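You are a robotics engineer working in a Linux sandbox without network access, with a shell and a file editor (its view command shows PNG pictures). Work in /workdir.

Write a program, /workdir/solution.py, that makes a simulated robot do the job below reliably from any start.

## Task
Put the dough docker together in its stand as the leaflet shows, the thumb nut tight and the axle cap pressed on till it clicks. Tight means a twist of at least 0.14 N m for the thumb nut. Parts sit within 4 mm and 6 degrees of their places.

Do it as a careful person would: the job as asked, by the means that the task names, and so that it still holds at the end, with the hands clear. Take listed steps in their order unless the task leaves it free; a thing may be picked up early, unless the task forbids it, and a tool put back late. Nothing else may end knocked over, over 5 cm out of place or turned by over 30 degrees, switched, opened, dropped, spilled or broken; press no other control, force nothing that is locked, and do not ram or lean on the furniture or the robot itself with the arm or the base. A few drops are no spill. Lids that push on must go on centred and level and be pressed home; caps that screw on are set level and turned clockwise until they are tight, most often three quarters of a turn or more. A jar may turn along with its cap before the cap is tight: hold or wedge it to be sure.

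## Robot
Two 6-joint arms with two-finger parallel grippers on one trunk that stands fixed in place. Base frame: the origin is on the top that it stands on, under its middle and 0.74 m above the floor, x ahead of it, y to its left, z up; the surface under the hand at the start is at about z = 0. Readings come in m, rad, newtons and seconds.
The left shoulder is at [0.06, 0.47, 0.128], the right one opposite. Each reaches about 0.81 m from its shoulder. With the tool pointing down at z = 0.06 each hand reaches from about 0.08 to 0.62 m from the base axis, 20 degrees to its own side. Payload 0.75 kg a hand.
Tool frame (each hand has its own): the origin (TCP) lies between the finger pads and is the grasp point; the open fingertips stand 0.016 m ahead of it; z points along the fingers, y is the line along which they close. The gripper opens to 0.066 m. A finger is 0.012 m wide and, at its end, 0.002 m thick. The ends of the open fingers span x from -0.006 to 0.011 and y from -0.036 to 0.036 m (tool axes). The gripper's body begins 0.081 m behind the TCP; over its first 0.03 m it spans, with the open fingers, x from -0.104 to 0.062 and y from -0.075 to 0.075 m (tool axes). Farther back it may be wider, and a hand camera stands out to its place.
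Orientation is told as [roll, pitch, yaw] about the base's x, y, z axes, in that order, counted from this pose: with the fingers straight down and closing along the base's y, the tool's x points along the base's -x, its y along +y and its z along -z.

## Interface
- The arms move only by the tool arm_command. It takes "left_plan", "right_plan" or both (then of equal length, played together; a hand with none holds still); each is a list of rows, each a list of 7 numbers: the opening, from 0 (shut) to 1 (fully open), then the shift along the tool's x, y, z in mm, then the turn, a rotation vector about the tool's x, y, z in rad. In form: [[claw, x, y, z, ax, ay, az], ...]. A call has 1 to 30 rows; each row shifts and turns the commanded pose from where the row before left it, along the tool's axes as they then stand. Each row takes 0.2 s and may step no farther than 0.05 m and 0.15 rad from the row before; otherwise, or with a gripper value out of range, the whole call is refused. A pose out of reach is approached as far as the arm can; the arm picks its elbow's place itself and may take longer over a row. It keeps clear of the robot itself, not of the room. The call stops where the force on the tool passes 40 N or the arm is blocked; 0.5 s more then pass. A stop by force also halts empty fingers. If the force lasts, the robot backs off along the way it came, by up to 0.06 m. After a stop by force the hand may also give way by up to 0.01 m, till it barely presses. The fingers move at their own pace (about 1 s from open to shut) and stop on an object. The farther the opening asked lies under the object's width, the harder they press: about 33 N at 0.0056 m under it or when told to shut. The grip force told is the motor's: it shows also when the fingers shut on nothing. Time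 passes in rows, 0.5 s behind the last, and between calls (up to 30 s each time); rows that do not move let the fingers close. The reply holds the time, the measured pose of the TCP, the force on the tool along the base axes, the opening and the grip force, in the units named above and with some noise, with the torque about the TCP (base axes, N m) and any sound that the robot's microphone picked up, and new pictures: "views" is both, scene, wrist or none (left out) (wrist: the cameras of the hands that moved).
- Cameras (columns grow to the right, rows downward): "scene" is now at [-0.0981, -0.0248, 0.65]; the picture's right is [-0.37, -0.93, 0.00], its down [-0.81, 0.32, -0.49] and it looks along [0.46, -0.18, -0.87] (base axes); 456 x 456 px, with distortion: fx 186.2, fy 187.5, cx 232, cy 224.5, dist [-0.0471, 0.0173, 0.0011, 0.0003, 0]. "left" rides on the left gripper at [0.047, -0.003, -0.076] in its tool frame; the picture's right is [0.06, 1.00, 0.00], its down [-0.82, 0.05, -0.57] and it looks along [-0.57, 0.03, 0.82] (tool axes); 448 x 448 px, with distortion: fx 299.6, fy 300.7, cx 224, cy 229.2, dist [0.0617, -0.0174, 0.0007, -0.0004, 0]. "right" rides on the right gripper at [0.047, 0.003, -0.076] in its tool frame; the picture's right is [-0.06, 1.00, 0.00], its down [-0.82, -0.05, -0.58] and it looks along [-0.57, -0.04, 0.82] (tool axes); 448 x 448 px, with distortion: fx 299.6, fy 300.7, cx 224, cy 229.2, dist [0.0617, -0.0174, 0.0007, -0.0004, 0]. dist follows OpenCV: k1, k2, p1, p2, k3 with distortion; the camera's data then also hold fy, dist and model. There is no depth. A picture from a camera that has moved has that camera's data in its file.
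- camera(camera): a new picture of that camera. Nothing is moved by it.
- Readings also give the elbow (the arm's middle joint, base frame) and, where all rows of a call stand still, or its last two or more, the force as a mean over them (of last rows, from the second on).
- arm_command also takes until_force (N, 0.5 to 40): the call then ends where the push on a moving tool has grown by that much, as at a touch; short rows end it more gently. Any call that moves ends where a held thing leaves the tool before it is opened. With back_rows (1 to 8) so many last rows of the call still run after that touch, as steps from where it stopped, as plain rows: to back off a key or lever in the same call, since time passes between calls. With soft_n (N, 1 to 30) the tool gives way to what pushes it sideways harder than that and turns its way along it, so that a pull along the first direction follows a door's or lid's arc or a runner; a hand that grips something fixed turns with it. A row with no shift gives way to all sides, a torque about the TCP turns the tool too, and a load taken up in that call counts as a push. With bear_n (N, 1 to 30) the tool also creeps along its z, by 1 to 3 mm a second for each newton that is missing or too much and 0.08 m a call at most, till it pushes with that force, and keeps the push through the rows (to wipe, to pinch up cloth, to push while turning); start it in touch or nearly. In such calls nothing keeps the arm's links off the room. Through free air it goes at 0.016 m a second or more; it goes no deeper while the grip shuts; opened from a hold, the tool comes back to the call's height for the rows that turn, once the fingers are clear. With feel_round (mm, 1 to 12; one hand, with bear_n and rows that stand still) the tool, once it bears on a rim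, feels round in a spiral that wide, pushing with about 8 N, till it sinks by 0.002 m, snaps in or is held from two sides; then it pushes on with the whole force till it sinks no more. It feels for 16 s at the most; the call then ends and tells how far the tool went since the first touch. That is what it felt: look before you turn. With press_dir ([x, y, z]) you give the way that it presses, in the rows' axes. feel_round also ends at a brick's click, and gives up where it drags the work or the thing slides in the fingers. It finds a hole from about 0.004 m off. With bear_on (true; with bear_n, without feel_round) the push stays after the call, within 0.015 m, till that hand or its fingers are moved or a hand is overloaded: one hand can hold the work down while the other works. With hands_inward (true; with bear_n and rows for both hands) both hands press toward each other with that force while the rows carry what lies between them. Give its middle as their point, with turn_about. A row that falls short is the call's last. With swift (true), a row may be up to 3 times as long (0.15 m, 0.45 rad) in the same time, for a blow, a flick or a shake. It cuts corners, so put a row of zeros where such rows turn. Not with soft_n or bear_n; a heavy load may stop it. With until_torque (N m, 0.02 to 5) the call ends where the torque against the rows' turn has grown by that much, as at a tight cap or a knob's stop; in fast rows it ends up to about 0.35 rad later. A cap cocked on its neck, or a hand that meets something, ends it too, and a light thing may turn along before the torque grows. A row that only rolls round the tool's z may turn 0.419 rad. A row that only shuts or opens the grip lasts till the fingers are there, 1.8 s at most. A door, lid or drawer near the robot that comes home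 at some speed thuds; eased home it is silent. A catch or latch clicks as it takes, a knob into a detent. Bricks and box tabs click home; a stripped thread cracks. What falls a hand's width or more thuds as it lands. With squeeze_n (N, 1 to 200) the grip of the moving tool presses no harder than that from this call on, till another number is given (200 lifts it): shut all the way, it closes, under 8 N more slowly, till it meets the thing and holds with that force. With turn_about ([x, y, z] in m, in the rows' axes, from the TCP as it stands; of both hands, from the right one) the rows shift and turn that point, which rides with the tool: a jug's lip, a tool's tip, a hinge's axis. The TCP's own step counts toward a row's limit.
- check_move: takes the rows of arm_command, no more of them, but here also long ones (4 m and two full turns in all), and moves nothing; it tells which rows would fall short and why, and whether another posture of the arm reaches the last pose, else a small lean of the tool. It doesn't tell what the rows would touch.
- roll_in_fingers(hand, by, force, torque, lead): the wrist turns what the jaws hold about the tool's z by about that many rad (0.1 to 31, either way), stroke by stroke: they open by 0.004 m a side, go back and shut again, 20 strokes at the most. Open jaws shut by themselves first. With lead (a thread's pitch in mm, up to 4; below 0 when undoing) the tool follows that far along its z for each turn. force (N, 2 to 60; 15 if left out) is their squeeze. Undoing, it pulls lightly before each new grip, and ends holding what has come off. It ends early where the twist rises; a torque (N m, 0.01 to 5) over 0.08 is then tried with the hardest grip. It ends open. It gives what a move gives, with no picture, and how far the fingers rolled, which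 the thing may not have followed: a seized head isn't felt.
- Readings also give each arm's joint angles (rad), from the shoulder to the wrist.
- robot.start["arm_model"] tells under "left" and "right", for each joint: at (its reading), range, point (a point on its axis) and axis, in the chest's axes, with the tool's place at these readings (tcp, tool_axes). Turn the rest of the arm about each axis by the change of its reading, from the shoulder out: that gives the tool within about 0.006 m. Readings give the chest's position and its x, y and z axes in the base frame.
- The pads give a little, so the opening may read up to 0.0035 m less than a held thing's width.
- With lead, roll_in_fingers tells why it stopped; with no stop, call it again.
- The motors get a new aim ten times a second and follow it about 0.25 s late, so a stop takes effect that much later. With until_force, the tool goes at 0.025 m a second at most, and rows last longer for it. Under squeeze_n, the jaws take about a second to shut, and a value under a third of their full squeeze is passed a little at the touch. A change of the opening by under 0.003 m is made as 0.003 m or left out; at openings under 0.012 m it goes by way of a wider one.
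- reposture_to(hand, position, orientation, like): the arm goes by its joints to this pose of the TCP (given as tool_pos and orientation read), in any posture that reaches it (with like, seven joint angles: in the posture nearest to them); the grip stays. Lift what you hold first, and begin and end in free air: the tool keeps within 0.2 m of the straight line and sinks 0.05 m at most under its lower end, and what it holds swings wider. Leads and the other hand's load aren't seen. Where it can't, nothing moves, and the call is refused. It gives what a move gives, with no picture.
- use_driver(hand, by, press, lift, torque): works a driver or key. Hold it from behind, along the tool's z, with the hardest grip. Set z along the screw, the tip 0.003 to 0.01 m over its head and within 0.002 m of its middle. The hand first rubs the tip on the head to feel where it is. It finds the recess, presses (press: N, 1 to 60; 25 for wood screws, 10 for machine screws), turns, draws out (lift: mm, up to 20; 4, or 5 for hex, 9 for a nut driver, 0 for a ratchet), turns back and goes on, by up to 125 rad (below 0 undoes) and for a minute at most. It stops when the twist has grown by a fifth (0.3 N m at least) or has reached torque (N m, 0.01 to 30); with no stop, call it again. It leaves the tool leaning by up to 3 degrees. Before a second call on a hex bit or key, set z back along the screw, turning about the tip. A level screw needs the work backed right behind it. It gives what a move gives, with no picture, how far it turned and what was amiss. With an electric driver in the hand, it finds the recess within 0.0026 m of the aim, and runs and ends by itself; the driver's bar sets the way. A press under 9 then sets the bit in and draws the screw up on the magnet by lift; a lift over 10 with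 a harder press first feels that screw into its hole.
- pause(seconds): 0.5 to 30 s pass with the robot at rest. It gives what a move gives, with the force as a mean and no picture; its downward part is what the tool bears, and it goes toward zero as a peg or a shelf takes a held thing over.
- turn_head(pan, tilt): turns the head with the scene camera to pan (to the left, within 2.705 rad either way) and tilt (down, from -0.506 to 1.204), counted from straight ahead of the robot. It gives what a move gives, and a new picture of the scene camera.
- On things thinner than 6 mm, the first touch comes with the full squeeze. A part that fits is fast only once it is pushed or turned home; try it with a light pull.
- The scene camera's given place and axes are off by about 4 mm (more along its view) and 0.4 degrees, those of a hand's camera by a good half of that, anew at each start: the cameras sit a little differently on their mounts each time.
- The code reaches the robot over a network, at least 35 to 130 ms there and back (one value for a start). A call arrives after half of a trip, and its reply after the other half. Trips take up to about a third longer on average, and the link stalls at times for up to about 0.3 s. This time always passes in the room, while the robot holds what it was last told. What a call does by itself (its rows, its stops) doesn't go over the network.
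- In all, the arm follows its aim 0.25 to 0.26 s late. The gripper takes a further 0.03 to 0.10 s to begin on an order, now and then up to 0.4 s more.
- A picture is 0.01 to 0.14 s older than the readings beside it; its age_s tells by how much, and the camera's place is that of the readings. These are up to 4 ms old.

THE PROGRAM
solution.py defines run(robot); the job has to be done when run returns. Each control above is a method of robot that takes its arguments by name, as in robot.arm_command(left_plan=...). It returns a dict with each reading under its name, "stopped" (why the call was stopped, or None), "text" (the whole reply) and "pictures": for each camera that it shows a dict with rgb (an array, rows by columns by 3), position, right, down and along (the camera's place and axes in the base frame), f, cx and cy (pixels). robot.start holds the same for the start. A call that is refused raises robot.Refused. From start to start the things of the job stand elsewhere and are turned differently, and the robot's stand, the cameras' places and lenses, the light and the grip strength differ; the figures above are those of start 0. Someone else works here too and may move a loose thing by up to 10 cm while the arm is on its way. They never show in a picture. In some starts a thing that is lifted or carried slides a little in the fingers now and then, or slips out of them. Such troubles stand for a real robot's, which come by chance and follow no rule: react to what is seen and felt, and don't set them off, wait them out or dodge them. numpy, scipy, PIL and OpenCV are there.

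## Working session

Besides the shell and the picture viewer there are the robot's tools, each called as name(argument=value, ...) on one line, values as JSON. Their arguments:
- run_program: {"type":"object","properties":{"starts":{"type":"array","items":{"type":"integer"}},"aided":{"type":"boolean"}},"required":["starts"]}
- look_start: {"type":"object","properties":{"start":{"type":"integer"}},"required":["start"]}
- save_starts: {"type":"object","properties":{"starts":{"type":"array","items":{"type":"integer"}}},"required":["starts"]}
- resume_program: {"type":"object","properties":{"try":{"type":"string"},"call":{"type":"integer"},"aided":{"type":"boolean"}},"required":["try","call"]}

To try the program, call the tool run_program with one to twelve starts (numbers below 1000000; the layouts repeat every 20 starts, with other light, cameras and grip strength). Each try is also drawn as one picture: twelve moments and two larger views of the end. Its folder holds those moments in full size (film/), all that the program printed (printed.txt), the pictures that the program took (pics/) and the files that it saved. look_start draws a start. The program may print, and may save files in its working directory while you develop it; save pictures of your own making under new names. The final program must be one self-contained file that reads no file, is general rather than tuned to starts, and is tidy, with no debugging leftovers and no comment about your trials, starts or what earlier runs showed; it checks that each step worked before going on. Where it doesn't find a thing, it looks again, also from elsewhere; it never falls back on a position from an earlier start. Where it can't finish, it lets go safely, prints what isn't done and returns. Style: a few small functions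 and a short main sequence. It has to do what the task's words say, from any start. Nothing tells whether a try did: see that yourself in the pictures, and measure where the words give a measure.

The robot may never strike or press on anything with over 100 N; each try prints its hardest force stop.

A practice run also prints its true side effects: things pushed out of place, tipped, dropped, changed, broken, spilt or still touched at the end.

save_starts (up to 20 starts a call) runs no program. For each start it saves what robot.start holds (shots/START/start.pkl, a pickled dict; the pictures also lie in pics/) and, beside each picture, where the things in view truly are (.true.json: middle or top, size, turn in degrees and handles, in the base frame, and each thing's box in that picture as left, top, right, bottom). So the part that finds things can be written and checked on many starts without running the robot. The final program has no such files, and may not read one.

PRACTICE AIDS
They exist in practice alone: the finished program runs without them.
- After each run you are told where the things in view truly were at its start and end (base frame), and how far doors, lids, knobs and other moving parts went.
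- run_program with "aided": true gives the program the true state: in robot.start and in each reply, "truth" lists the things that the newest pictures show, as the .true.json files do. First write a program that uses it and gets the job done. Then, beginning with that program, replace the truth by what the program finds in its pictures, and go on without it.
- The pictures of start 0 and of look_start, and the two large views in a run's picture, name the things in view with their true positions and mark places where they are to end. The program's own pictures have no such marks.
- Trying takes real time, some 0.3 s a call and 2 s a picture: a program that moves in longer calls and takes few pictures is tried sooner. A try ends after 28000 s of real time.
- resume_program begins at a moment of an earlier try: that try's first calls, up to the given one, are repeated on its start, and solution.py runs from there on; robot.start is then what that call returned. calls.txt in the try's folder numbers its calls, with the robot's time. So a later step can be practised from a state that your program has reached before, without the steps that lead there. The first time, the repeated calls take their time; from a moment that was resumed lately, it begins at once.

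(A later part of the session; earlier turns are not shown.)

```bash
cd /workdir && cat src/d_*.py src/e_*.py
```

```text
# ---------------------------------------------------------------- the parts and how to find them

HOLE = 0.0046
RADIUS = {'disc': 0.0179, 'spacer': 0.0107, 'wheel': 0.019, 'nut': 0.0148, 'cap': 0.0088}
HEIGHT = {'disc': 0.010, 'spacer': 0.010, 'wheel': 0.012, 'nut': 0.014, 'cap': 0.017}
PIN_REACH, PEG_SEAT = 0.0285, 0.020


def ramp(value, low, high):
    return np.clip((value - low) / (high - low), 0, 1)


def likeness(kind, colours):
    """How much these colours look like a kind of thing, from 0 to 1."""
    r, g, b = np.moveaxis(colours, -1, 0)
    total = r + g + b + 15
    red, yellow, blue = (r - g) / total, (g - b) / total, (b - r) / total
    if kind == 'board':
        return ramp(blue, 0.08, 0.16)
    if kind == 'disc':
        return ramp(red, 0.07, 0.14) * ramp(yellow, 0.05, 0.11)
    if kind == 'nut':
        return ramp(red, 0.2, 0.14) * ramp(yellow, 0.06, 0.12)
    if kind == 'cap':
        return ramp(red, 0.15, 0.28) * ramp(yellow, 0.12, 0.07)
    return ramp(np.abs(blue), 0.18, 0.1) * (ramp(total, 350, 250) if kind == 'spacer' else ramp(total, 250, 480))


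def from_above(view, height, middle, reach, step=0.002):
    """The points of a level square, their colours in a picture and which of them it shows."""
    points = grid(reach, step) + [*middle[:2], height]
    points = points.reshape(-1, round(len(points) ** 0.5), 3)
    return points, view.colour(points), view.shows(points)


def spots(view, kind, height, middle, reach):
    """Places where a patch of this kind's colour and size stands out, the clearest first."""
    points, colours, shown = from_above(view, height, middle, reach + 0.04)
    like, distance = likeness(kind, colours) * shown, norm(grid(0.04, 0.002)).reshape(41, 41)
    outer = (PIN_REACH if kind == 'wheel' else RADIUS[kind]) + 0.003

    def mean(low, high):
        kernel = np.float32((distance >= low) & (distance <= high))
        part = cv2.filter2D(np.float32(shown), -1, kernel / kernel.sum())
        return cv2.filter2D(like, -1, kernel / kernel.sum()) / np.maximum(part, 0.6)

    score = mean(0 if kind == 'cap' else HOLE + 0.001, RADIUS[kind]) - mean(outer, outer + 0.007)
    peaks = (score > 0.35) & (score == cv2.dilate(score, np.ones((13, 13)))) & shown
    peaks &= np.abs(points - middle)[..., :2].max(-1) < reach
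    return points[peaks][np.argsort(-score[peaks])]


def ring(kind):
    """The shape of a ring, with the origin in the middle of its top."""
    tint = ANY if kind == 'spacer' else -X
    return lambda eye: np.vstack([rim(RADIUS[kind], 0, 40, tint), rim(HOLE, 0, 20, [0.8, 0.4, 0])])


def pins(eye):
    """The outline of a wheel's pins and of the rim between them; one pin lies along its x."""
    middle, out = -HEIGHT['wheel'] / 2 * Z, rim(1, 0, 10, span=(-0.1 * np.pi, 1.9 * np.pi))[:, :3]
    side = unit(np.cross(out, eye - middle))
    end = middle + PIN_REACH * out + 0.0015 * np.cross(side, out) * np.sign(PIN_REACH - out @ eye)[:, None]
    rows = [rim(RADIUS['wheel'], -0.0006, 10, DARKER)]
    for way in (1, -1):
        rows += [outline(middle + length * out + way * width * side, unit(way * out - 0.15 * side), DARKER)
                 for length, width in ((0.0215, 0.0029), (0.027, 0.0021))]
        rows.append(outline(end + 0.0006 * way * side, -side, DARKER))
    return np.vstack(rows)


def close_ring(kind):
    """The shape of a ring from near by: its rim, the bevel of its hole and what bounds the view through it."""
    outer = rim(RADIUS[kind] + 0.0001, 0, 40) if kind == 'disc' else rim(RADIUS[kind] - 0.0004, 0, 36, DARKER)

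    def shape(eye):
        bore = rim(HOLE, -0.0006, 24)
        bore[bore[:, :2] @ eye[:2] < HOLE ** 2, 2] = 0.0006 - HEIGHT[kind]
        return np.vstack([pins(eye) if kind == 'wheel' else outer, rim(0.0052, 0, 20, -DARKER), bore])
    return shape


def close_nut(eye):
    """The shape of the nut from near by, with the bevels of its rim and its hole."""
    def facing(radius, height, count, half, away=0):
        return rim(radius, height, count, ANY, heading(eye) + away + np.array([-half, half]))

    through = 0.8 * np.arccos(min(1.4 * norm(eye[:2]) / abs(eye[2]), 0.9))
    return np.vstack([rim(0.0149, -0.0006, 40), facing(0.0141, 0, 16, 1.2), facing(0.0051, 0, 12, 1.85, np.pi),
                      facing(0.0043, -0.0006, 8, through), facing(0.0043, -0.0127, 8, through, np.pi)])


def solid(kind):
    """The shape of a part that lies in any way."""
    radius, height = RADIUS[kind], HEIGHT[kind]
    profile = ((0.0048, 0), (radius, -0.0036), (radius, 0.0005 - height)) if kind == 'cap' else ((radius, 0), (radius, -height))
    points = np.vstack([rim(r, z, 36)[:, :3] for r, z in profile])

    def shape(eye):
        slope = unit(eye + height / 2 * Z)[2]
        if kind == 'cap':
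            return np.vstack([silhouette(points, eye, 40, -REDDER)] + [rim(0.0044, -height, 16, DARKER)] * int(slope < -0.25))
        face = [rim(HOLE, -height * (slope < 0), 16), rim(radius, -height * (slope < 0), 24)]
        return np.vstack([silhouette(points, eye, 40, ANY)] + face * int(abs(slope) > 0.25))
    return shape


def centre_of(kind, pose):
    return pose @ (-HEIGHT[kind] / 2 * Z)


def coloured(views, kind, pose):
    """How much the place of a part has its colour in the best of some pictures, from 0 to 1."""
    points = rim(0.003, -0.008, 16) if kind == 'cap' else rim((RADIUS[kind] + HOLE + 0.002) / 2, 0, 16)
    points = pose @ points[:, :3]
    return max(np.sum(likeness(kind, view.colour(points)) * view.shows(points)) / max(view.shows(points).sum(), 10) for view in views)


def with_pins(views, pose):
    """The pose of a wheel, turned so that its x lies along a pin."""
    angles, total = (np.arange(120) + 0.5) * np.pi / 60, 0
    points = pose @ np.array([rim(radius, -0.005, 120)[:, :3] for radius in (0.022, 0.0235, 0.025)])
    for view in views:
        white, shown = view.colour(points)[..., 0], view.shows(points)
        total += np.sum((white - white.mean()) * shown * np.exp(10j * angles)) / norm(view.camera.p - pose.p) ** 4
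    return pose.nudged([0, 0, 0, 0, 0, np.angle(total) / 10])


def patch_centre(views, kind, near):
    """The point near a place at which the patches of a kind's colour in some pictures meet."""
    size = RADIUS[kind]
    points = np.vstack([grid(0.03, 0.002) + [*near[:2], z] for z in np.arange(0.006, 0.05, 0.003)])
    score = -3 * norm(points - near)
    for view in views:
        across = swing(Z, unit(near - view.camera.p))
        for radius, weight in ((0.6 * size, 1), (1.9 * size, -0.7)):
            circle = rim(radius, 0, 12)[:, :3] @ across.T
            pixels = view.project(points)[:, None] + view.project(near + circle) - view.project(near[None])
            score = score + weight * likeness(kind, view.sample(view.image, pixels)).mean(1)
    weights = np.exp(8 * (score - score.max()))
    return weights @ points / weights.sum()


def part_in(views, kind, near):
    """The pose of a part that lies near a place, and the share of its outline that is seen (none if the colour is wrong)."""
    centre, shape, to_top = patch_centre(views, kind, near), solid(kind), Pose(HEIGHT[kind] / 2 * Z)
    slants = [(0, 0)] + [(yaw, tilt) for tilt in (0.55, 1.1, 1.57, 2.1, 2.6)[:5 if kind == 'cap' else 3]
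                         for yaw in np.arange(8) * np.pi / 4] + [(0, np.pi)] * (kind == 'cap')
    fits = []
    for _ in range(2):
        guesses = [Pose(centre, turn(yaw * Z) @ turn(tilt * Y)) @ to_top for yaw, tilt in slants] + [Pose(centre)]
        fits += [fit(views, shape, guess, [0.003] * 3 + [0.2, 0.2, 0], (7, 4, 3, 2, 1.5)) for guess in guesses]
        pose, share, count = max(fits, key=lambda result: result[2] + 60 * result[1])
        centre = centre_of(kind, pose)
    if pose.R[2, 2] < 0 and kind != 'cap':
        pose = pose.nudged([0, 0, -HEIGHT[kind], np.pi, 0, 0])
    level = fit(views, shape, Pose(centre_of(kind, pose)) @ to_top, [0.002] * 3 + [0] * 3)
    pose, share, count = level if pose.R[2, 2] > 0.96 and level[1] > share - 0.12 else (pose, share, count)
    return with_pins(views, pose) if kind == 'wheel' else pose, min(share, count / (40 * len(views))) * (coloured(views, kind, pose) > 0.5)


def rings_in(view, kind, height, middle, reach, most=8):
    """The tops of the level rings of a kind that a picture shows."""
    found = []
    for spot in spots(view, kind, height, middle, reach)[:most]:
        pose = search([view], ring(kind), Pose(spot), grid(0.009, 0.0008))
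        pose, share, count = fit([view], ring(kind), pose, [0.005] * 3 + [0] * 3, (3, 2, 1.5))
        if share > 0.6 and count > 30 and all(norm(pose.p - other) > 0.015 for other in found):
            found.append(pose.p)
    return found


# The frame's own z is its axle, from the middle of the bottom bar; the handle points along its -y.
BAR, HANDLE_HEIGHT, HANDLE_START, HANDLE_END, HANDLE_RADIUS = 0.048, 0.078, 0.068, 0.186, 0.012
HANDLE_MIDDLE = np.array([0, -(HANDLE_START + HANDLE_END) / 2, HANDLE_HEIGHT])
WIRE, COLLAR_TOP, TIP = 0.004, 0.018, 0.168
# The stand's origin lies in the middle of its plate's top; its post stands toward its -y.
PLATE, PLATE_TOP = np.array([0.0355, 0.1175, 0]), 0.024
SEAT = Pose([0, 0.075, WIRE])
REDDER = np.array([0.7, -0.35, -0.35])


def stack_top(kinds):
    return COLLAR_TOP + sum(HEIGHT[kind] for kind in kinds)


def on_handle(distance):
    return np.array([0, -distance, HANDLE_HEIGHT])


def handle(eye):
    rows = [rod(on_handle(HANDLE_START + 0.01), on_handle(HANDLE_END - 0.01), HANDLE_RADIUS - 0.0002, eye, 16, -REDDER)]
    for distance, way, radius in ((HANDLE_START, Y, 0.0085), (HANDLE_END, -Y, 0.009)):
        end = Pose(on_handle(distance), swing(Z, way))
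        seen_from = end.inverse() @ eye
        outer = heading(seen_from) + np.pi * (seen_from[2] > 0)
        arc = rim(radius, 0, 8, -REDDER, (outer - 1.1, outer + 1.1))
        rows.append(outline(end @ arc[:, :3], arc[:, 3:6] @ end.R.T * np.sign(seen_from[2]), -REDDER))
    return np.vstack(rows)


def frame_shape(eye, tint=(-0.7, 0, 0.7)):
    wires = ((0.025 * Z, (TIP - 0.005) * Z, 20), (-0.01 * Y, (0.006 - BAR) * Y, 6),
             (0.006 * Z - BAR * Y, on_handle(BAR) - 0.006 * Z, 10))
    return np.vstack([handle(eye)] + [rod(a, b, WIRE - 0.0003, eye, count, tint) for a, b, count in wires])


def upright_frame(eye):
    return frame_shape(eye, ANY)


def tip_shape(eye):
    """The end of the axle: a flat with a bevel round it."""
    away = heading(-eye)
    return np.vstack([rim(0.0032, 0, 24), rim(WIRE, -0.0008, 10, ANY, (away - 1.4, away + 1.4)), rod(-0.003 * Z, -0.02 * Z, WIRE, eye, 6)])


def on_top(kind):
    """The shape of the uppermost part on the axle."""
    return solid(kind) if kind == 'cap' else lambda eye: rim(RADIUS[kind] - 0.0002, 0, 40)


def tip_in(views, seat, tops, bare=True):
    """The tip of a seated frame's axle, and how clear it is.

    A bare tip is a plain flat with an edge all round. The kinds and heights of parts that may be uppermost help to find it.
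    """
    leans = (np.arange(-44, 45)[:, None, None] * X + np.arange(-13, 14)[:, None] * Y).reshape(-1, 3) @ seat.R.T * 0.00045
    rims = [on_edges(views, on_top(kind), seat @ Pose(height * Z), leans * height / TIP) for kind, height in tops]
    rims, guess = np.max(rims + [np.zeros(len(leans))], 0), seat @ (TIP * Z)
    if not bare:
        return guess + leans[np.argmax(rims)], rims.max()
    shifts = np.vstack([leans + z * Z for z in np.linspace(-0.003, 0.003, 7)])
    score, inside = 0, np.vstack([rim(0.0008, 0, 4), rim(0.0019, 0, 8)])[:, :3]
    for view in views:
        rows = tip_shape(view.camera.p - guess)
        points, moves = guess + rows[:, :3], (view.project(guess + shifts) - view.project(guess))[:, None]
        power = view.contrast(view.project(points) + moves, view.normals(points, rows[:, 3:6]), rows[:, 6:])
        slope = np.hypot(*(norm(view.sample(image, view.project(guess + inside) + moves)) for image in (view.across, view.down)))
        score = score + (np.tanh(power / 14).mean(1) - np.tanh(slope / 14).mean(1)) / len(views)
    support = np.tile(cv2.dilate(rims.reshape(89, 27), np.ones((9, 9))).ravel(), 7)
    best = np.argmax(score + 0.6 * support)
    tip_in.last = score[best], support[best], np.median(rims), np.max((score + 0.6 * support)[norm((shifts - shifts[best])[:, :2]) > 0.003])  # dbg
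    pose = fit(views, tip_shape, Pose(guess + shifts[best]), [0.0005, 0.0005, 0.0007, 0, 0, 0], (1.5, 1, 1))[0]
    return pose.p, score[best] + 0.6 * (support[best] - np.median(rims))


def stand_shape(eye):
    corners = PLATE * [[1, -1, 0], [1, 1, 0], [-1, 1, 0], [-1, -1, 0]]
    rows = [edge(0.95 * a + 0.05 * b, 0.05 * a + 0.95 * b, 16, -X) for a, b in zip(corners, corners[1:])]
    for side in (1, -1):
        x, y = 0.0104 * side, 0.0508 + 0.0347 * side
        wall, stop = 0.0138 * ((eye[0] - x) * side < 0), 0.0074 * ((eye[1] - y) * side < 0)
        rows.append(edge([x, 0.0508 - 0.029 * side, wall], [x, 0.0508 + 0.029 * side, wall], 10, -DARKER))
        rows.append(edge([0.004 * side, y, stop], [-0.004 * side, y, stop], 6, -DARKER))
    post = np.array([[x, y, 0] for x in (0.0186, -0.0186) for y in (-0.1025, -0.0895)])
    angles = wrap(np.array([heading(corner - eye) for corner in post]) - heading(post.mean(0) - eye))
    rows += [edge(corner + 0.01 * Z, corner + 0.085 * Z, 12) for corner in post[[np.argmin(angles), np.argmax(angles)]]]
    return np.vstack(rows)


def oblong_in(view, kind, height, middle, reach, size):
    """A level pose, its y along the length, for the patch of a kind's colour that is nearest a size."""
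    points, colours, shown = from_above(view, height, middle, reach)
    mask = cv2.morphologyEx(np.uint8(likeness(kind, colours) * shown > 0.5), cv2.MORPH_OPEN, np.ones((5, 5)))
    count, labels = cv2.connectedComponents(mask)
    boxes = [cv2.minAreaRect(np.float32(points[labels == i][:, :2])) for i in range(1, count)]
    boxes = [box for box in boxes if np.all(np.abs(np.sort(box[1]) - size) < 0.012 + 0.1 * np.array(size))]
    if not boxes:
        return None
    centre, sides, angle = min(boxes, key=lambda box: norm(np.sort(box[1]) - size))
    return Pose([*centre, height], turn(np.radians(angle + 90 * (sides[0] > sides[1])) * Z))


def best_fit(views, shape, guesses, doubt, reach=0.008):
    """The guess that fits best once it is refined, and the share of its outline that is seen."""
    fits = [fit(views, shape, search(views, shape, guess, grid(reach, 0.002)), doubt, (6, 4, 3, 2, 1.5)) for guess in guesses]
    pose, share, count = max(fits, key=lambda result: result[1] * min(result[2], 60), default=(None, 0, 0))
    return pose, share * (count > 40)


def stand_in(views, board):
    guesses = [oblong_in(view, 'wheel', PLATE_TOP, board.p, 0.32, (0.072, 0.22)) for view in views]
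    guesses = [guess.nudged([0, 0, 0, 0, 0, way]) for guess in guesses if guess for way in (0, np.pi)]
    pose, share = best_fit(views, stand_shape, guesses[:6], [0.004, 0.004, 0.0005, 0, 0, 0.04], 0.016)
    return pose if share > 0.55 else None


def frame_in(views, board):
    """The frame as it lies on the board, flat or propped up on something."""
    middle = Pose(-HANDLE_MIDDLE)
    guesses = [oblong_in(view, 'cap', BOARD_TOP + HANDLE_RADIUS, board.p, 0.32, (0.024, 0.118)) for view in views]
    guesses = [guess.nudged([0, 0, 0, 0, 0, way]).nudged([0, 0, 0, 0, face, 0]) @ middle
               for guess in guesses if guess for way in (0, np.pi) for face in (np.pi / 2, -np.pi / 2)]
    pose, share = best_fit(views, frame_shape, guesses[:8], [0.0002, 0.004, 0.004, 0.04, 0.002, 0.002])
    if share < 0.6 and guesses:
        fits = [refit(views, upright_frame, guess, [0.006, 0.005, 0.005, 0.05, 0.2, 0.08], (9, 6, 4, 3, 2, 1.5)) for guess in guesses[:4]]
        pose, share, _ = max(fits + [(pose, share + 0.15, 0)], key=lambda result: result[1])
        share -= 0.15
    return pose if share > 0.45 else None


# ---------------------------------------------------------------- calibration

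ERROR_SIZE = np.r_[0.015, 0.01, 0.01, 0.05, 0.05, 0.05, 0.006, 0.004, 0.002, [0.001] * 3, [0.004] * 3]


def find_camera(arm, view):
    """Finds how the camera sits on the gripper, from the outline of the open fingers."""
    def fingers(eye):
        rows = []
        for side in (1, -1):
            corners = finger_corners(view.gap, side)[::-side]
            rows += [edge(0.9 * a + 0.1 * b, 0.1 * a + 0.9 * b, 12 if norm(a - b) < 0.02 else 32, -DARKER)
                     for a, b in zip(corners, corners[1:])]
        return np.vstack(rows)

    bare = View(view.picture)
    bare.camera = arm.mount
    shifts = np.vstack([grid(0.008, 0.0007) + z * Z for z in np.arange(-0.006, 0.007, 0.002)])
    pose, share, _ = fit([bare], fingers, search([bare], fingers, Pose(), shifts), [0.003] * 3 + [0.004] * 3, (5, 3, 2, 1.5))
    if share > 0.6:
        arm.mount = pose.inverse() @ arm.mount
    return share > 0.6


class Survey:
    """The rings on their pegs serve as marks from which the errors of both arms are worked out."""

    def __init__(self, arms):
        self.arms, self.kinds, self.marks, self.sights = arms, [], np.zeros((0, 3)), []

    def match(self, kind, place, within):
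        gaps = np.where(np.array(self.kinds, str) == kind, norm((self.marks - place)[:, :2]), 1)
        return int(np.argmin(gaps)) if np.any(gaps < within) else None

    def add(self, view, board):
        seen = []
        for kind in ('wheel', 'disc', 'spacer'):
            top, eye = PEG_SEAT + HEIGHT[kind], view.camera.p
            for place in rings_in(view, kind, top, board.p, 0.34):
                place = eye + (place - eye) * (top - eye[2]) / (place[2] - eye[2])
                if norm(place - eye) < 0.42 and on_board(board, place, 0.02):
                    seen.append((kind, place))
        shifts = [0 * Z] + [mark - place for _, place in seen for mark in self.marks if norm(mark - place) < 0.045]
        shift = max(shifts, key=lambda s: sum(self.match(k, p + s, 0.015) is not None for k, p in seen) - 20 * norm(s))
        marks = []
        for kind, place in seen:
            if self.match(kind, place + shift, 0.025) is None:
                self.kinds.append(kind)
                self.marks = np.vstack([self.marks, place + shift])
            marks.append(self.match(kind, place + shift, 0.025))
        if seen:
            self.sights.append((view, marks, view.project(np.array([place for _, place in seen]))))
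            self.adjust()

    def adjust(self, rounds=5):
        tops, cameras = PEG_SEAT + np.array([HEIGHT[kind] for kind in self.kinds]), {}

        def camera(view, error):
            key = id(view), error.tobytes()
            if key not in cameras:
                cameras[key] = view.arm.pose(view.q, error * ERROR_SIZE) @ view.arm.mount
            return cameras[key]

        def misfit(x):
            errors, marks = dict(zip(self.arms, x[:30].reshape(2, 15))), x[30:].reshape(-1, 3) / 100
            off = [view.project(marks[which], camera(view, errors[view.arm])) - pixels for view, which, pixels in self.sights]
            off = np.r_[np.concatenate(off).ravel() / 0.3, (marks[:, 2] - tops) / 0.0003]
            return np.r_[x[:30], off / (1 + (off / 3) ** 2) ** 0.25]

        start = np.concatenate([arm.error / ERROR_SIZE for arm in self.arms] + [self.marks.ravel() * 100])
        result = least_squares(misfit, start, max_nfev=rounds)
        self.marks, self.spread = result.x[30:].reshape(-1, 3) / 100, 0.3 * np.median(np.abs(result.fun[30:]))
        for arm, error in zip(self.arms, result.x[:30].reshape(2, 15)):
            arm.error = error * ERROR_SIZE


BOARD_SIZE = np.array([0.32, 0.62])


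def on_board(board, place, margin=0.0):
    return np.all(np.abs(board.inverse() @ place)[..., :2] < BOARD_SIZE / 2 + margin, -1)


def board_shape(eye):
    corners = np.c_[BOARD_SIZE / 2 * [[1, -1], [1, 1], [-1, 1], [-1, -1], [1, -1]], np.zeros(5)]
    rows = [edge(0.97 * a + 0.03 * b, 0.03 * a + 0.97 * b, 30, (0.7, 0, -0.7)) for a, b in zip(corners, corners[1:])]
    return np.vstack([side - BOARD_TOP * np.eye(9)[2] * (np.cross(side[0, 3:6], Z) @ (eye - side[0, :3]) > 0) for side in rows])


def board_in(view):
    """The blue board in a picture of the scene camera, its x pointing away from the robot."""
    points, colours, _ = from_above(view, BOARD_TOP, 0.3 * X, 0.6, 0.003)
    count, labels, stats, _ = cv2.connectedComponentsWithStats(np.uint8(likeness('board', colours) * (colours[..., 2] > 60) > 0.8))
    if count < 2:
        return None
    patch = points[labels == 1 + np.argmax(stats[1:, cv2.CC_STAT_AREA])]
    middle, size, angle = cv2.minAreaRect(np.float32(patch[:, :2]))
    if np.abs(np.sort(size) - BOARD_SIZE).max() > 0.04:
        return None
    return Pose([*middle, BOARD_TOP], turn(wrap(np.radians(angle + 90 * (size[0] > size[1])), np.pi) * Z))



# The leaflet leans back from its foot, which lies along its y through its origin.
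LEAFLET_HALF, LEAFLET_RISE = 0.21 * Y, np.array([0.142, 0, 0.265])


def leaflet_shape(eye):
    corners = [LEAFLET_HALF, -LEAFLET_HALF, LEAFLET_RISE - LEAFLET_HALF, LEAFLET_RISE + LEAFLET_HALF, LEAFLET_HALF]
    return np.vstack([edge(a, b, 24, DARKER) for a, b in zip(corners, corners[1:])])


def leaflet_in(view, board):
    """The leaflet, which stands somewhere behind the board, in a picture of the scene camera."""
    seen = fit([view], board_shape, board, [0.004] * 3 + [0.005, 0.005, 0.02])[0]
    guesses = [seen.nudged([BOARD_SIZE[0] / 2 + 0.05, 0, -0.0055, 0, 0, yaw]) for yaw in np.linspace(-0.06, 0.06, 5)]
    guesses = [search([view], leaflet_shape, guess, grid(1, 0.02, 0.05 * X, 0.2 * Y)) for guess in guesses]
    return board @ seen.inverse() @ best_fit([view], leaflet_shape, guesses, [0.004, 0.004, 0.001, 0.002, 0.002, 0.02], 0.002)[0]
```

```bash
cd /workdir && cat src/f_*.py src/g_*.py src/h_*.py
```

```text
# ---------------------------------------------------------------- keeping clear

BODY = np.array([[[-0.04, -0.075, -0.135], [0.062, 0.075, -0.081]], [[-0.104, -0.035, -0.14], [0, 0.035, -0.081]]])
FINGER_BOXES = np.array([[[-0.005, 0, 0.005], [0.011, 0.005, 0.017]], [[-0.013, 0, -0.015], [0.014, 0.015, 0.005]],
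                         [[-0.025, 0, -0.045], [0.02, 0.026, -0.015]], [[-0.035, 0, -0.081], [0.025, 0.04, -0.045]]])
LOAD = np.array([[[-0.025, -0.03, -0.005], [0.03, 0.03, 0.025]]])


def balls(points, radius):
    points = np.atleast_2d(points)
    return np.c_[points, np.full(len(points), radius)]


def clearance(arm, q, things, gap=FULL_GAP, load=False):
    """The least room between an arm and a set of balls, or between its gripper's body and the board."""
    tool, places = arm.pose(q), arm.links(q)[1]
    finger = FINGER_BOXES + gap / 2 * Y
    boxes = np.vstack([BODY, finger, np.sort(finger * [1, -1, 1], axis=1)] + [LOAD] * load)
    local = (tool.inverse() @ things[:, :3])[:, None]
    room = [(norm(local - np.clip(local, boxes[:, 0], boxes[:, 1])).min(1) - things[:, 3]).min()]
    for a, b in ((places[2], places[3]), (places[3], tool @ (-0.14 * Z))):
        along = np.clip((things[:, :3] - a) @ (b - a) / norm(b - a) ** 2, 0, 1)
        room.append((norm(things[:, :3] - a - along[:, None] * (b - a)) - things[:, 3]).min() - 0.035)
    room.append(tool.p[2] + np.min((boxes if load else BODY) * tool.R[2], axis=1).sum(1).min() - BOARD_TOP)
    return min(room)


def arm_balls(arm):
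    tool, places = arm.pose(), arm.links(arm.q)[1]
    return np.vstack([balls(between(places[2], places[3], 10), 0.04), balls(between(places[3], tool @ (-0.05 * Z), 6), 0.04),
                      balls(tool @ np.array([[-0.07, 0, -0.11], [0.02, 0.04, -0.11], [0.02, -0.04, -0.11]]), 0.045),
                      balls(tool @ between(-arm.gap / 2 * Y, arm.gap / 2 * Y, 3), 0.02)])


def trunk_balls(arms):
    """The head's pole and the feet of the arms."""
    feet = [balls(between(arm.shoulder * [1, 1, 0], arm.shoulder + 0.03 * Z, 6), 0.06) for arm in arms]
    return np.vstack(feet + [balls(between(0 * Z, 0.04 * Z, 3), 0.048), balls(between(0.08 * Z, [-0.08, 0, 0.6], 25), 0.034)])


def in_the_way(things, place, eye):
    """Whether any of some balls stands between a place and an eye."""
    sight, offsets = unit(eye - place), things[:, :3] - place
    return np.any((offsets @ sight > 0.03) & (norm(np.cross(offsets, sight)) < things[:, 3] + 0.008))


def behind_leaflet(leaflet, place):
    x, y, _ = leaflet.inverse() @ place
    return x > 0.004 and abs(y) < LEAFLET_HALF[1] + 0.2 * x


def leaflet_balls(leaflet):
    lines = [(share * LEAFLET_RISE, min(0.07 * share, 0.012)) for share in np.linspace(0, 1, 22) ** 1.3]
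    return np.vstack([balls(leaflet @ between(line - LEAFLET_HALF, line + LEAFLET_HALF, 28 if size > 0.01 else 56), size)
                      for line, size in lines])


def stand_balls(stand):
    post = [between([x, -0.096, 0], [x, -0.096, 0.086], 10) for x in (-0.012, 0, 0.012)]
    plate = [between([x, -0.11, -0.008], [x, 0.11, -0.008], 18) for x in np.linspace(-0.028, 0.028, 5)]
    return balls(stand @ np.vstack(post + plate + [between([0, 0.02, 0.006], [0, 0.08, 0.006], 6)]), 0.009)


def frame_balls(frame):
    corners = [TIP * Z, 0 * Z, -BAR * Y, on_handle(BAR), on_handle(HANDLE_START)]
    wire = np.vstack([between(a, b, 14) for a, b in zip(corners, corners[1:])])
    return np.vstack([balls(frame @ wire, WIRE), balls(frame @ between(on_handle(HANDLE_START + 0.01), on_handle(HANDLE_END - 0.01), 10), HANDLE_RADIUS)])


def part_balls(kind, pose):
    size, height = PIN_REACH if kind == 'wheel' else RADIUS[kind], HEIGHT[kind] / 2
    return balls(pose @ np.vstack([rim(size - height, -height, 10)[:, :3], -height * Z]), height)



# ---------------------------------------------------------------- the work place

ORDER = ['disc'] + ['wheel', 'spacer'] * 4 + ['wheel', 'disc', 'nut', 'cap']
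SPARE_PEG = 0.0675 * X  # from a disc's peg
# Survey views: the point looked at on the board (y toward the arm's side), the hand's height, lean, spin and sway.
SURVEY = [(-0.04, 0.22, 0.21, 0.2, 0.0, 0.0), (-0.04, 0.22, 0.17, 0.0, 1.3, 0.25), (-0.04, 0.22, 0.16, 0.45, 2.6, -0.2),
          (-0.04, 0.22, 0.19, -0.1, -1.3, -0.2), (-0.04, 0.22, 0.16, 0.5, -2.6, 0.2), (0.03, 0.22, 0.16, -0.2, 0.3, 0.0),
          (-0.06, 0.1, 0.22, 0.4, -2.7, 0.0), (-0.05, -0.08, 0.21, 0.3, 0.0, 0.0), (0.04, 0.0, 0.19, 0.25, 1.0, 0.0),
          (-0.07, 0.0, 0.2, 0.4, 2.7, 0.0)]
# Lean, spin and sway of the hand for looking at one point from several sides.
SIDES = [(0.3, 0.0, -0.4), (0.3, 0.0, 0.4), (0.0, 0.0, 0.0), (0.5, 0.0, 0.0), (0.3, 2.6, 0.0), (-0.2, 0.0, 0.35),
         (-0.2, 0.0, -0.35), (0.6, -2.6, 0.3), (0.6, 0.0, 0.5), (-0.4, 0.0, 0.0)]


class Bench:
    """The two arms and what is known of the things in front of them."""

    def __init__(self, robot):
        self.robot = robot
        self.arms = self.left, self.right = Arm(robot, 'left'), Arm(robot, 'right')
        self.board = self.leaflet = self.stand = self.frame = None
        self.loose = []  # kind and pose of each part that lies about
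        self.pegs, self.snags = [], []  # places of the board's pegs, and where the fingers have met something
        self.stack = []  # the kinds that are on the axle
        self.last_seen = None  # where a part that is missed was last
        self.lifted_from = None  # the tool's pose where it took the frame
        self.clicks = 0  # how many had been heard before the newest part came to the axle
        self.round = 0  # counts the failures, so that each new attempt differs

    def other(self, arm):
        return self.right if arm is self.left else self.left

    def by_reach(self, place):
        return sorted(self.arms, key=lambda arm: bool(arm.load) + norm(place - arm.shoulder))

    def on_axle(self, place):
        local = self.frame.inverse() @ place if self.frame else -Z
        return norm(local[:2]) < 0.02 and COLLAR_TOP < local[2] < TIP + 0.025

    def cap_clicked(self):
        return sum(arm.clicks for arm in self.arms) > self.clicks

    def forget(self, pose):
        self.loose, self.last_seen = [part for part in self.loose if part[1] is not pose], pose.p

    def stacked(self):
        return [(kind, self.frame @ Pose(stack_top(self.stack[:i + 1]) * Z)) for i, kind in enumerate(self.stack)]

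    def screens(self):
        """Balls round the known things that may hide a part or be taken for one."""
        found = [balls(centre_of(kind, pose), RADIUS[kind] + 0.002) for kind, pose in self.loose + self.stacked()]
        found += [trunk_balls(self.arms)] + ([frame_balls(self.frame)] if self.frame else [])
        if self.stand:
            stand = stand_balls(self.stand)
            found.append(stand[stand[:, 2] > PLATE_TOP])
        return np.vstack(found) + [0, 0, 0, 0.002]

    def obstacles(self, arm, without=None):
        found = [trunk_balls(self.arms)] + [balls(peg, 0.004) for peg in self.pegs + self.snags]
        found += [part_balls(kind, pose) for kind, pose in self.loose if pose is not without]
        if self.frame and without is not self.frame:
            found += [frame_balls(self.frame)] + [part_balls(*part) for part in self.stacked()]
        if self.other(arm).load:
            found.append(arm_balls(self.other(arm)))
        if self.leaflet:
            found.append(leaflet_balls(self.leaflet))
        if self.stand:
            found.append(stand_balls(self.stand))
        return np.vstack(found)

    def routes(self, arm, end):
        """Lists of postures to pass on the way to another: none, then higher ones, then random ones."""
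        yield []
        ends = [(arm.pose(q), q) for q in (arm.q, end)]
        for height in (0.1, 0.16, 0.22, 0.27, 0.31):
            stops = [arm.joints(pose + (height - pose.p[2]) * Z, q) for pose, q in ends if pose.p[2] < height]
            stops = [q for q in stops if q is not None]
            yield stops
            for share in (0.25, 0.6) * (height > 0.2):
                yield [q + share * (arm.rest() - q) * [0, 1, 1, 0, 0, 0] for q in stops or (arm.q, end)]
        chance = np.random.default_rng(self.round)
        for _ in range(300):
            yield [np.clip(q + chance.normal(size=6) * 0.3 - 0.2 * np.eye(6)[1], JOINT_LOW, JOINT_HIGH) for q in (arm.q, end)]

    def go(self, arm, end):
        """Takes an arm through free air to a posture, on a way that keeps clear."""
        things = np.vstack([self.obstacles(arm), arm_balls(self.other(arm))])

        def room(q):
            return clearance(arm, q, things, arm.gap, bool(arm.load))

        ends = [(arm.pose(q).p, room(q) - 0.003) for q in (arm.q, end)]
        for stops in self.routes(arm, end):
            legs = list(zip([arm.q] + stops, stops + [end]))
            if all(room(q) > min(0.022, *(own + 0.2 * max(norm(arm.pose(q).p - place) - 0.02, 0) for place, own in ends))
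                   for a, b in legs for q in arm.arc(a, b, 0.5)):
                return arm.follow([q for a, b in legs for q in arm.arc(a, b) + [b]][:-1])
        raise Failed(f'there is no free way for the {arm.name} arm')

    def park(self, arm):
        if norm(arm.q - arm.rest()) > 0.1:
            self.go(arm, arm.rest())

    def travel(self, arm, goal):
        """Takes a hand to a pose; the other makes way unless it holds something."""
        end = arm.joints(goal)
        if end is None:
            raise Failed(f'the {arm.name} arm cannot reach that far')
        if not self.other(arm).load:
            self.park(self.other(arm))
        self.go(arm, end)

    def look_at(self, arm, target, height, lean, spin, sway, screens=np.zeros((0, 4))):
        """A picture of a point, or None if the hand cannot get there or one of some balls would hide the point."""
        R = arm.downward(target, lean, spin, sway)
        sight, lens = R @ [-0.3, 0, 0.95], R @ arm.mount.p
        goal = Pose(target - lens + sight * (height - target[2] + lens[2]) / sight[2], R)
        q = arm.joints(goal)
        if q is None or in_the_way(screens, target, goal.p + lens) or clearance(arm, q, self.obstacles(arm)) < 0.022:
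            return None
        self.travel(arm, goal)
        return arm.look().without(screens)

    def look_round(self, arm, target, height, count=3, first=0, **options):
        """Pictures of a point from several sides."""
        if arm.claw < 1:
            arm.grip(FULL_GAP)
        views, sides = [], np.roll(SIDES, -first, 0)
        for more, side in product((0, 0.06, 0.12), sides):
            view = len(views) < count and self.look_at(arm, target, height + more, *side, **options)
            views += [view] * bool(view)
        return views

    def find_board(self):
        for pan, tilt in ((-0.1, 1.1), (0.3, 0.9), (-0.5, 0.9), (0.0, 0.7)):
            view = View(self.robot.turn_head(pan=pan, tilt=tilt)['pictures']['scene'])
            self.board = board_in(view)
            if self.board:
                self.leaflet = leaflet_in(view, self.board)
                return
        raise Failed('the board is not to be seen')

    def survey(self):
        """Calibrates the arms and finds the rings, the stand and the frame."""
        for arm in self.arms:
            self.park(arm)
        self.find_board()
        survey, views = Survey(self.arms), []
        for arm in self.arms:
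            known = False
            for x, y, height, lean, spin, sway in np.roll(SURVEY, self.round, 0):
                target = self.board @ [x, y * arm.side, 0.02]
                view = self.look_at(arm, target, height + 0.01 * self.round, lean, -spin * arm.side, -sway * arm.side)
                if view and not known:
                    known = find_camera(arm, view)
                    view = View(view.picture, arm)
                if view and known:
                    views.append(view)
                    survey.add(view, self.board)
            if sum(view.arm is arm for view, _, _ in survey.sights) < 6:
                raise Failed(f'the {arm.name} hand does not see the rings')
        survey.adjust(30)
        print('survey %.2f' % survey.spread, len(survey.kinds), len(survey.sights))  # dbg
        if survey.spread > 0.3:
            raise Failed('the pictures do not agree')
        for view in views:
            view.camera = view.arm.pose(view.q) @ view.arm.mount
        board = best_fit(views, board_shape, [self.board], [0.004, 0.004, 0, 0, 0, 0.02], 0.024)[0]
        self.board, self.leaflet = board, board @ self.board.inverse() @ self.leaflet
        self.loose = [(kind, with_pins(views, Pose(mark)) if kind == 'wheel' else Pose(mark))
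                      for i, (kind, mark) in enumerate(zip(survey.kinds, survey.marks))
                      if sum(i in marks for _, marks, _ in survey.sights) > 1]
        self.pegs = [np.r_[(pose.p + self.board.R @ shift)[:2], BOARD_TOP + 0.011]
                     for kind, pose in self.loose for shift in [0 * X] + [SPARE_PEG] * (kind == 'disc')]
        views = [view for view in views if norm((view.camera.p - self.board.p)[:2]) < 0.22]
        self.stand, self.frame = stand_in(views, self.board), frame_in(views, self.board)

    def sweep(self, start, height):
        """Pictures of the board and the table round it, from a place outward, each with the point looked at."""
        targets = [self.board @ [x, y, 0] for x in (-0.2, -0.02, 0.16) for y in np.linspace(-0.36, 0.36, 5)]
        for target in [np.r_[start[:2], BOARD_TOP]] + sorted(targets, key=lambda target: norm(target - start)):
            for view in self.look_round(self.by_reach(target)[0], target, height, 1, 2 + self.round):
                yield view, target

    def find(self, name, finder, start, middle=0 * Z):
        """The pose of the stand or the frame, looked for anew."""
        for view, _ in self.sweep(start, 0.27):
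            rough = finder([view], self.board)
            pose = rough and finder(self.look_round(view.arm, rough @ middle, 0.25, 4, self.round), self.board)
            print(' find', name, rough and desc(rough), pose and desc(pose))  # dbg
            if pose:
                return pose
        raise Failed(f'the {name} is not to be seen')

    def locate(self, kind, near):
        """Looks closely at a place and notes the part that lies there, if any."""
        views = []
        for arm in self.by_reach(near):
            views += self.look_round(arm, near, 0.13, 3 - len(views), self.round, screens=self.screens()) if len(views) < 2 else []
        if len(views) < 2:
            return None
        pose, share = part_in(views, kind, near)
        centre = centre_of(kind, pose)
        print(' locate', kind, (near * 1000).round(), desc(pose), 'share %.2f colour %.2f' % (share, coloured(views, kind, pose)), len(views))  # dbg
        known = self.on_axle(centre) or any(norm(centre - centre_of(*part)) < 0.008 for part in self.loose)
        if share < 0.45 or known or behind_leaflet(self.leaflet, centre):
            return None
        self.loose.append((kind, pose))
        return pose

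    def search(self, kind):
        """Looks for a part that is not yet known."""
        tried = []
        for view, target in self.sweep(self.board @ [0.12, -0.22, 0] if self.last_seen is None else self.last_seen, 0.2):
            view = view.without(self.screens())
            for spot in spots(view, kind, BOARD_TOP + HEIGHT[kind], target, 0.16)[:6]:
                if not behind_leaflet(self.leaflet, spot) and all(norm(spot - other) > 0.012 for other in tried):
                    if part_in([view], kind, spot)[1] > max(0.6 - 0.05 * self.round, 0.4):
                        tried.append(spot)
                        if self.locate(kind, spot):
                            return
        raise Failed(f'a {kind} is not to be seen')

    def find_parts(self):
        for kind in ORDER[len(self.stack):]:
            while sum(other == kind for other, _ in self.loose) < ORDER[len(self.stack):].count(kind):
                self.search(kind)


# ---------------------------------------------------------------- seating the frame

def frame_grip(bench, arm):
    """The tool's pose on the handle that leaves most room on the whole way into the stand."""
    things, seat, options = bench.obstacles(arm, bench.frame), bench.stand @ SEAT, []
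    for face, roll, lean, flip, distance in product((1, -1), (0.0, 0.17), (0.0, 0.15, 0.3, 0.45), (1, -1), (0.09, 0.105)):
        R = turn((roll - np.pi / 2) * face * Y) @ turn(lean * X) @ turn(np.pi * Y) @ turn(flip * np.pi / 2 * Z)
        grip = Pose(on_handle(distance), R) @ Pose([-0.003, 0, -0.008 - 0.014 * roll])
        poses = [frame @ grip for frame in (bench.frame + 0.13 * Z, seat + 0.06 * Z, seat)] + [seat @ grip @ Pose(-0.03 * Z)]
        q = arm.joints(bench.frame @ grip)
        path = None if q is None else arm.chain(q, poses, 0.04)
        room = min(clearance(arm, q, things, 0.036) for q in [q] + path) if path else 0
        if room > 0.002:
            options.append((min(room, 0.027) - 0.01 * roll - 0.003 * lean - 0.05 * distance, grip))
    return max(options, key=lambda option: option[0], default=(0, None))[1]


def take_frame(bench):
    """Takes the frame by its handle and lifts it. Gives the arm that holds it."""
    for arm in bench.by_reach(bench.frame @ HANDLE_MIDDLE):
        grip = frame_grip(bench, arm)
        if grip:
            break
    else:
        raise Failed('there is no room to take the frame')
    goal = bench.frame @ grip
    arm.grip(0.037)
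    bench.travel(arm, goal @ Pose(-0.07 * Z))
    view = arm.look()
    seen, share, _ = fit([view], upright_frame, bench.frame, [0.001, 0.002, 0.002, 0.01, 0.002, 0.002])
    along = seen @ between(on_handle(HANDLE_START + 0.005), on_handle(HANDLE_END - 0.005), 12)
    red = np.sum(likeness('cap', view.colour(along)) * view.shows(along)) / max(view.shows(along).sum(), 4)
    print('grip', arm.name, desc(grip), 'frame', desc(bench.frame), desc(seen), 'share %.2f red %.2f' % (share, red))  # dbg
    if share < 0.35 or red < 0.6 or norm(seen @ grip.p - goal.p) > 0.004:
        raise Failed('the frame is not where it was')
    arm.ease(goal @ Pose(-0.012 * Z), 0 * Z, 0.01 * goal.R[:, 2])
    arm.creep(goal, 0 * Z, arm.way)
    arm.grip(0)
    if abs(arm.gap - 2 * HANDLE_RADIUS + 0.001) > 0.003:
        raise Failed('the fingers have missed the handle')
    arm.load = 'frame', arm.pose().inverse() @ bench.frame
    bench.last_seen, bench.lifted_from, bench.frame = goal.p, arm.pose(), None
    arm.move(arm.pose() + 0.03 * Z, 0.01)
    arm.move(arm.pose() + min(0.1, 0.16 - arm.pose().p[2]) * Z)
    return arm


def side_views(bench, arm):
    """Pictures of the stand from two or three sides."""
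    target = bench.stand @ SEAT @ [0, -0.04, 0.06]
    views = [bench.look_at(arm, target, 0.25, lean, 0, sway) for lean, sway in ((0.45, -0.4), (0.4, 0.0), (0.3, 0.4))]
    views = [view for view in views if view]
    return views if len(views) > 1 else bench.look_round(arm, target, 0.27)


def watch_stand(bench, arm):
    """Measures the stand again, or finds it anew if it has been moved. Gives the pictures."""
    for _ in range(2):
        views = side_views(bench, arm)
        stand, share, _ = fit(views, stand_shape, bench.stand, [0.004, 0.004, 0.0005, 0, 0, 0.04], (6, 4, 3, 2, 1.5))
        print('stand', desc(bench.stand), desc(stand), 'share %.2f' % share, len(views))  # dbg
        bench.stand = stand if share > 0.5 else bench.find('stand', stand_in, bench.stand.p)
        if share > 0.5:
            if bench.other(arm).load:
                bench.park(arm)
            return views
    raise Failed('the stand is not to be seen')


def upright_frame_in(views, guess):
    """The frame near a pose, or None."""
    pose, share, _ = refit(views, upright_frame, guess, [0.002] * 3 + [0.02] * 3, tries=20)
    print(' frame', desc(guess.inverse() @ pose), 'share %.2f' % share)  # dbg
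    if share < 0.6:
        pose, share, _ = refit(views, upright_frame, guess, [0.006] * 3 + [0.1] * 3, (12, 8, 5, 3, 2, 1.5), 60)
        print(' frame', desc(guess.inverse() @ pose), 'share %.2f' % share)  # dbg
    return pose if share > 0.55 else None


def lower_frame(bench, arm):
    """Brings the held frame over the stand, has the other hand look at both, and sets it in."""
    for _ in range(4):
        watch_stand(bench, bench.other(arm))
        seat = bench.stand @ SEAT
        arm.move((seat + 0.06 * Z) @ arm.load[1].inverse())
        arm.move((seat + 0.028 * Z) @ arm.load[1].inverse(), 0.008)
        bench.frame = arm.pose() @ arm.load[1]
        frame = upright_frame_in(watch_stand(bench, bench.other(arm)) + [arm.look()], bench.frame)
        if not frame:
            raise Failed('the frame is not to be seen in the hand')
        seat, held = bench.stand @ SEAT, arm.pose().inverse() @ frame
        arm.load = 'frame', held
        if norm(frame.p - seat.p - 0.028 * Z) < 0.012:
            arm.ease((seat + 0.015 * Z) @ held.inverse(), held.p, -0.008 * Z)
            arm.creep((seat + 0.001 * Z) @ held.inverse(), held.p, arm.way)
            print('at', desc(seat.inverse() @ arm.pose() @ held))  # dbg
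            if norm(arm.pose() @ held.p - seat.p) < 0.006:
                bench.frame = seat
                arm.release()
                return arm.move(arm.pose() @ Pose(-0.03 * Z), 0.01)
        arm.move(arm.pose() + 0.04 * Z, 0.01)
    raise Failed('the frame does not go into the stand')


def is_seated(bench, arm):
    """Looks whether the frame is in the stand, and notes how it is there."""
    views = watch_stand(bench, arm)
    bench.frame = upright_frame_in(views, bench.stand @ SEAT)
    if not bench.frame:
        return False
    off = (bench.stand @ SEAT).inverse() @ bench.frame
    print('seated', desc(off))  # dbg
    return norm(off.p) < 0.004 and abs(off.R[2, 1]) < 0.03 and norm(turn_of(off.R)) < 0.11


def seat_frame(bench):
    bench.stand = bench.stand or bench.find('stand', stand_in, bench.board.p)
    if bench.round and is_seated(bench, bench.left):
        return
    start = bench.board.p if bench.last_seen is None else bench.last_seen
    bench.frame = bench.frame or bench.find('frame', frame_in, start, HANDLE_MIDDLE / 2 + 0.04 * Z)
    arm = take_frame(bench)
    lower_frame(bench, arm)
    if not is_seated(bench, bench.other(arm)):
        raise Failed('the frame does not sit in the stand')
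```

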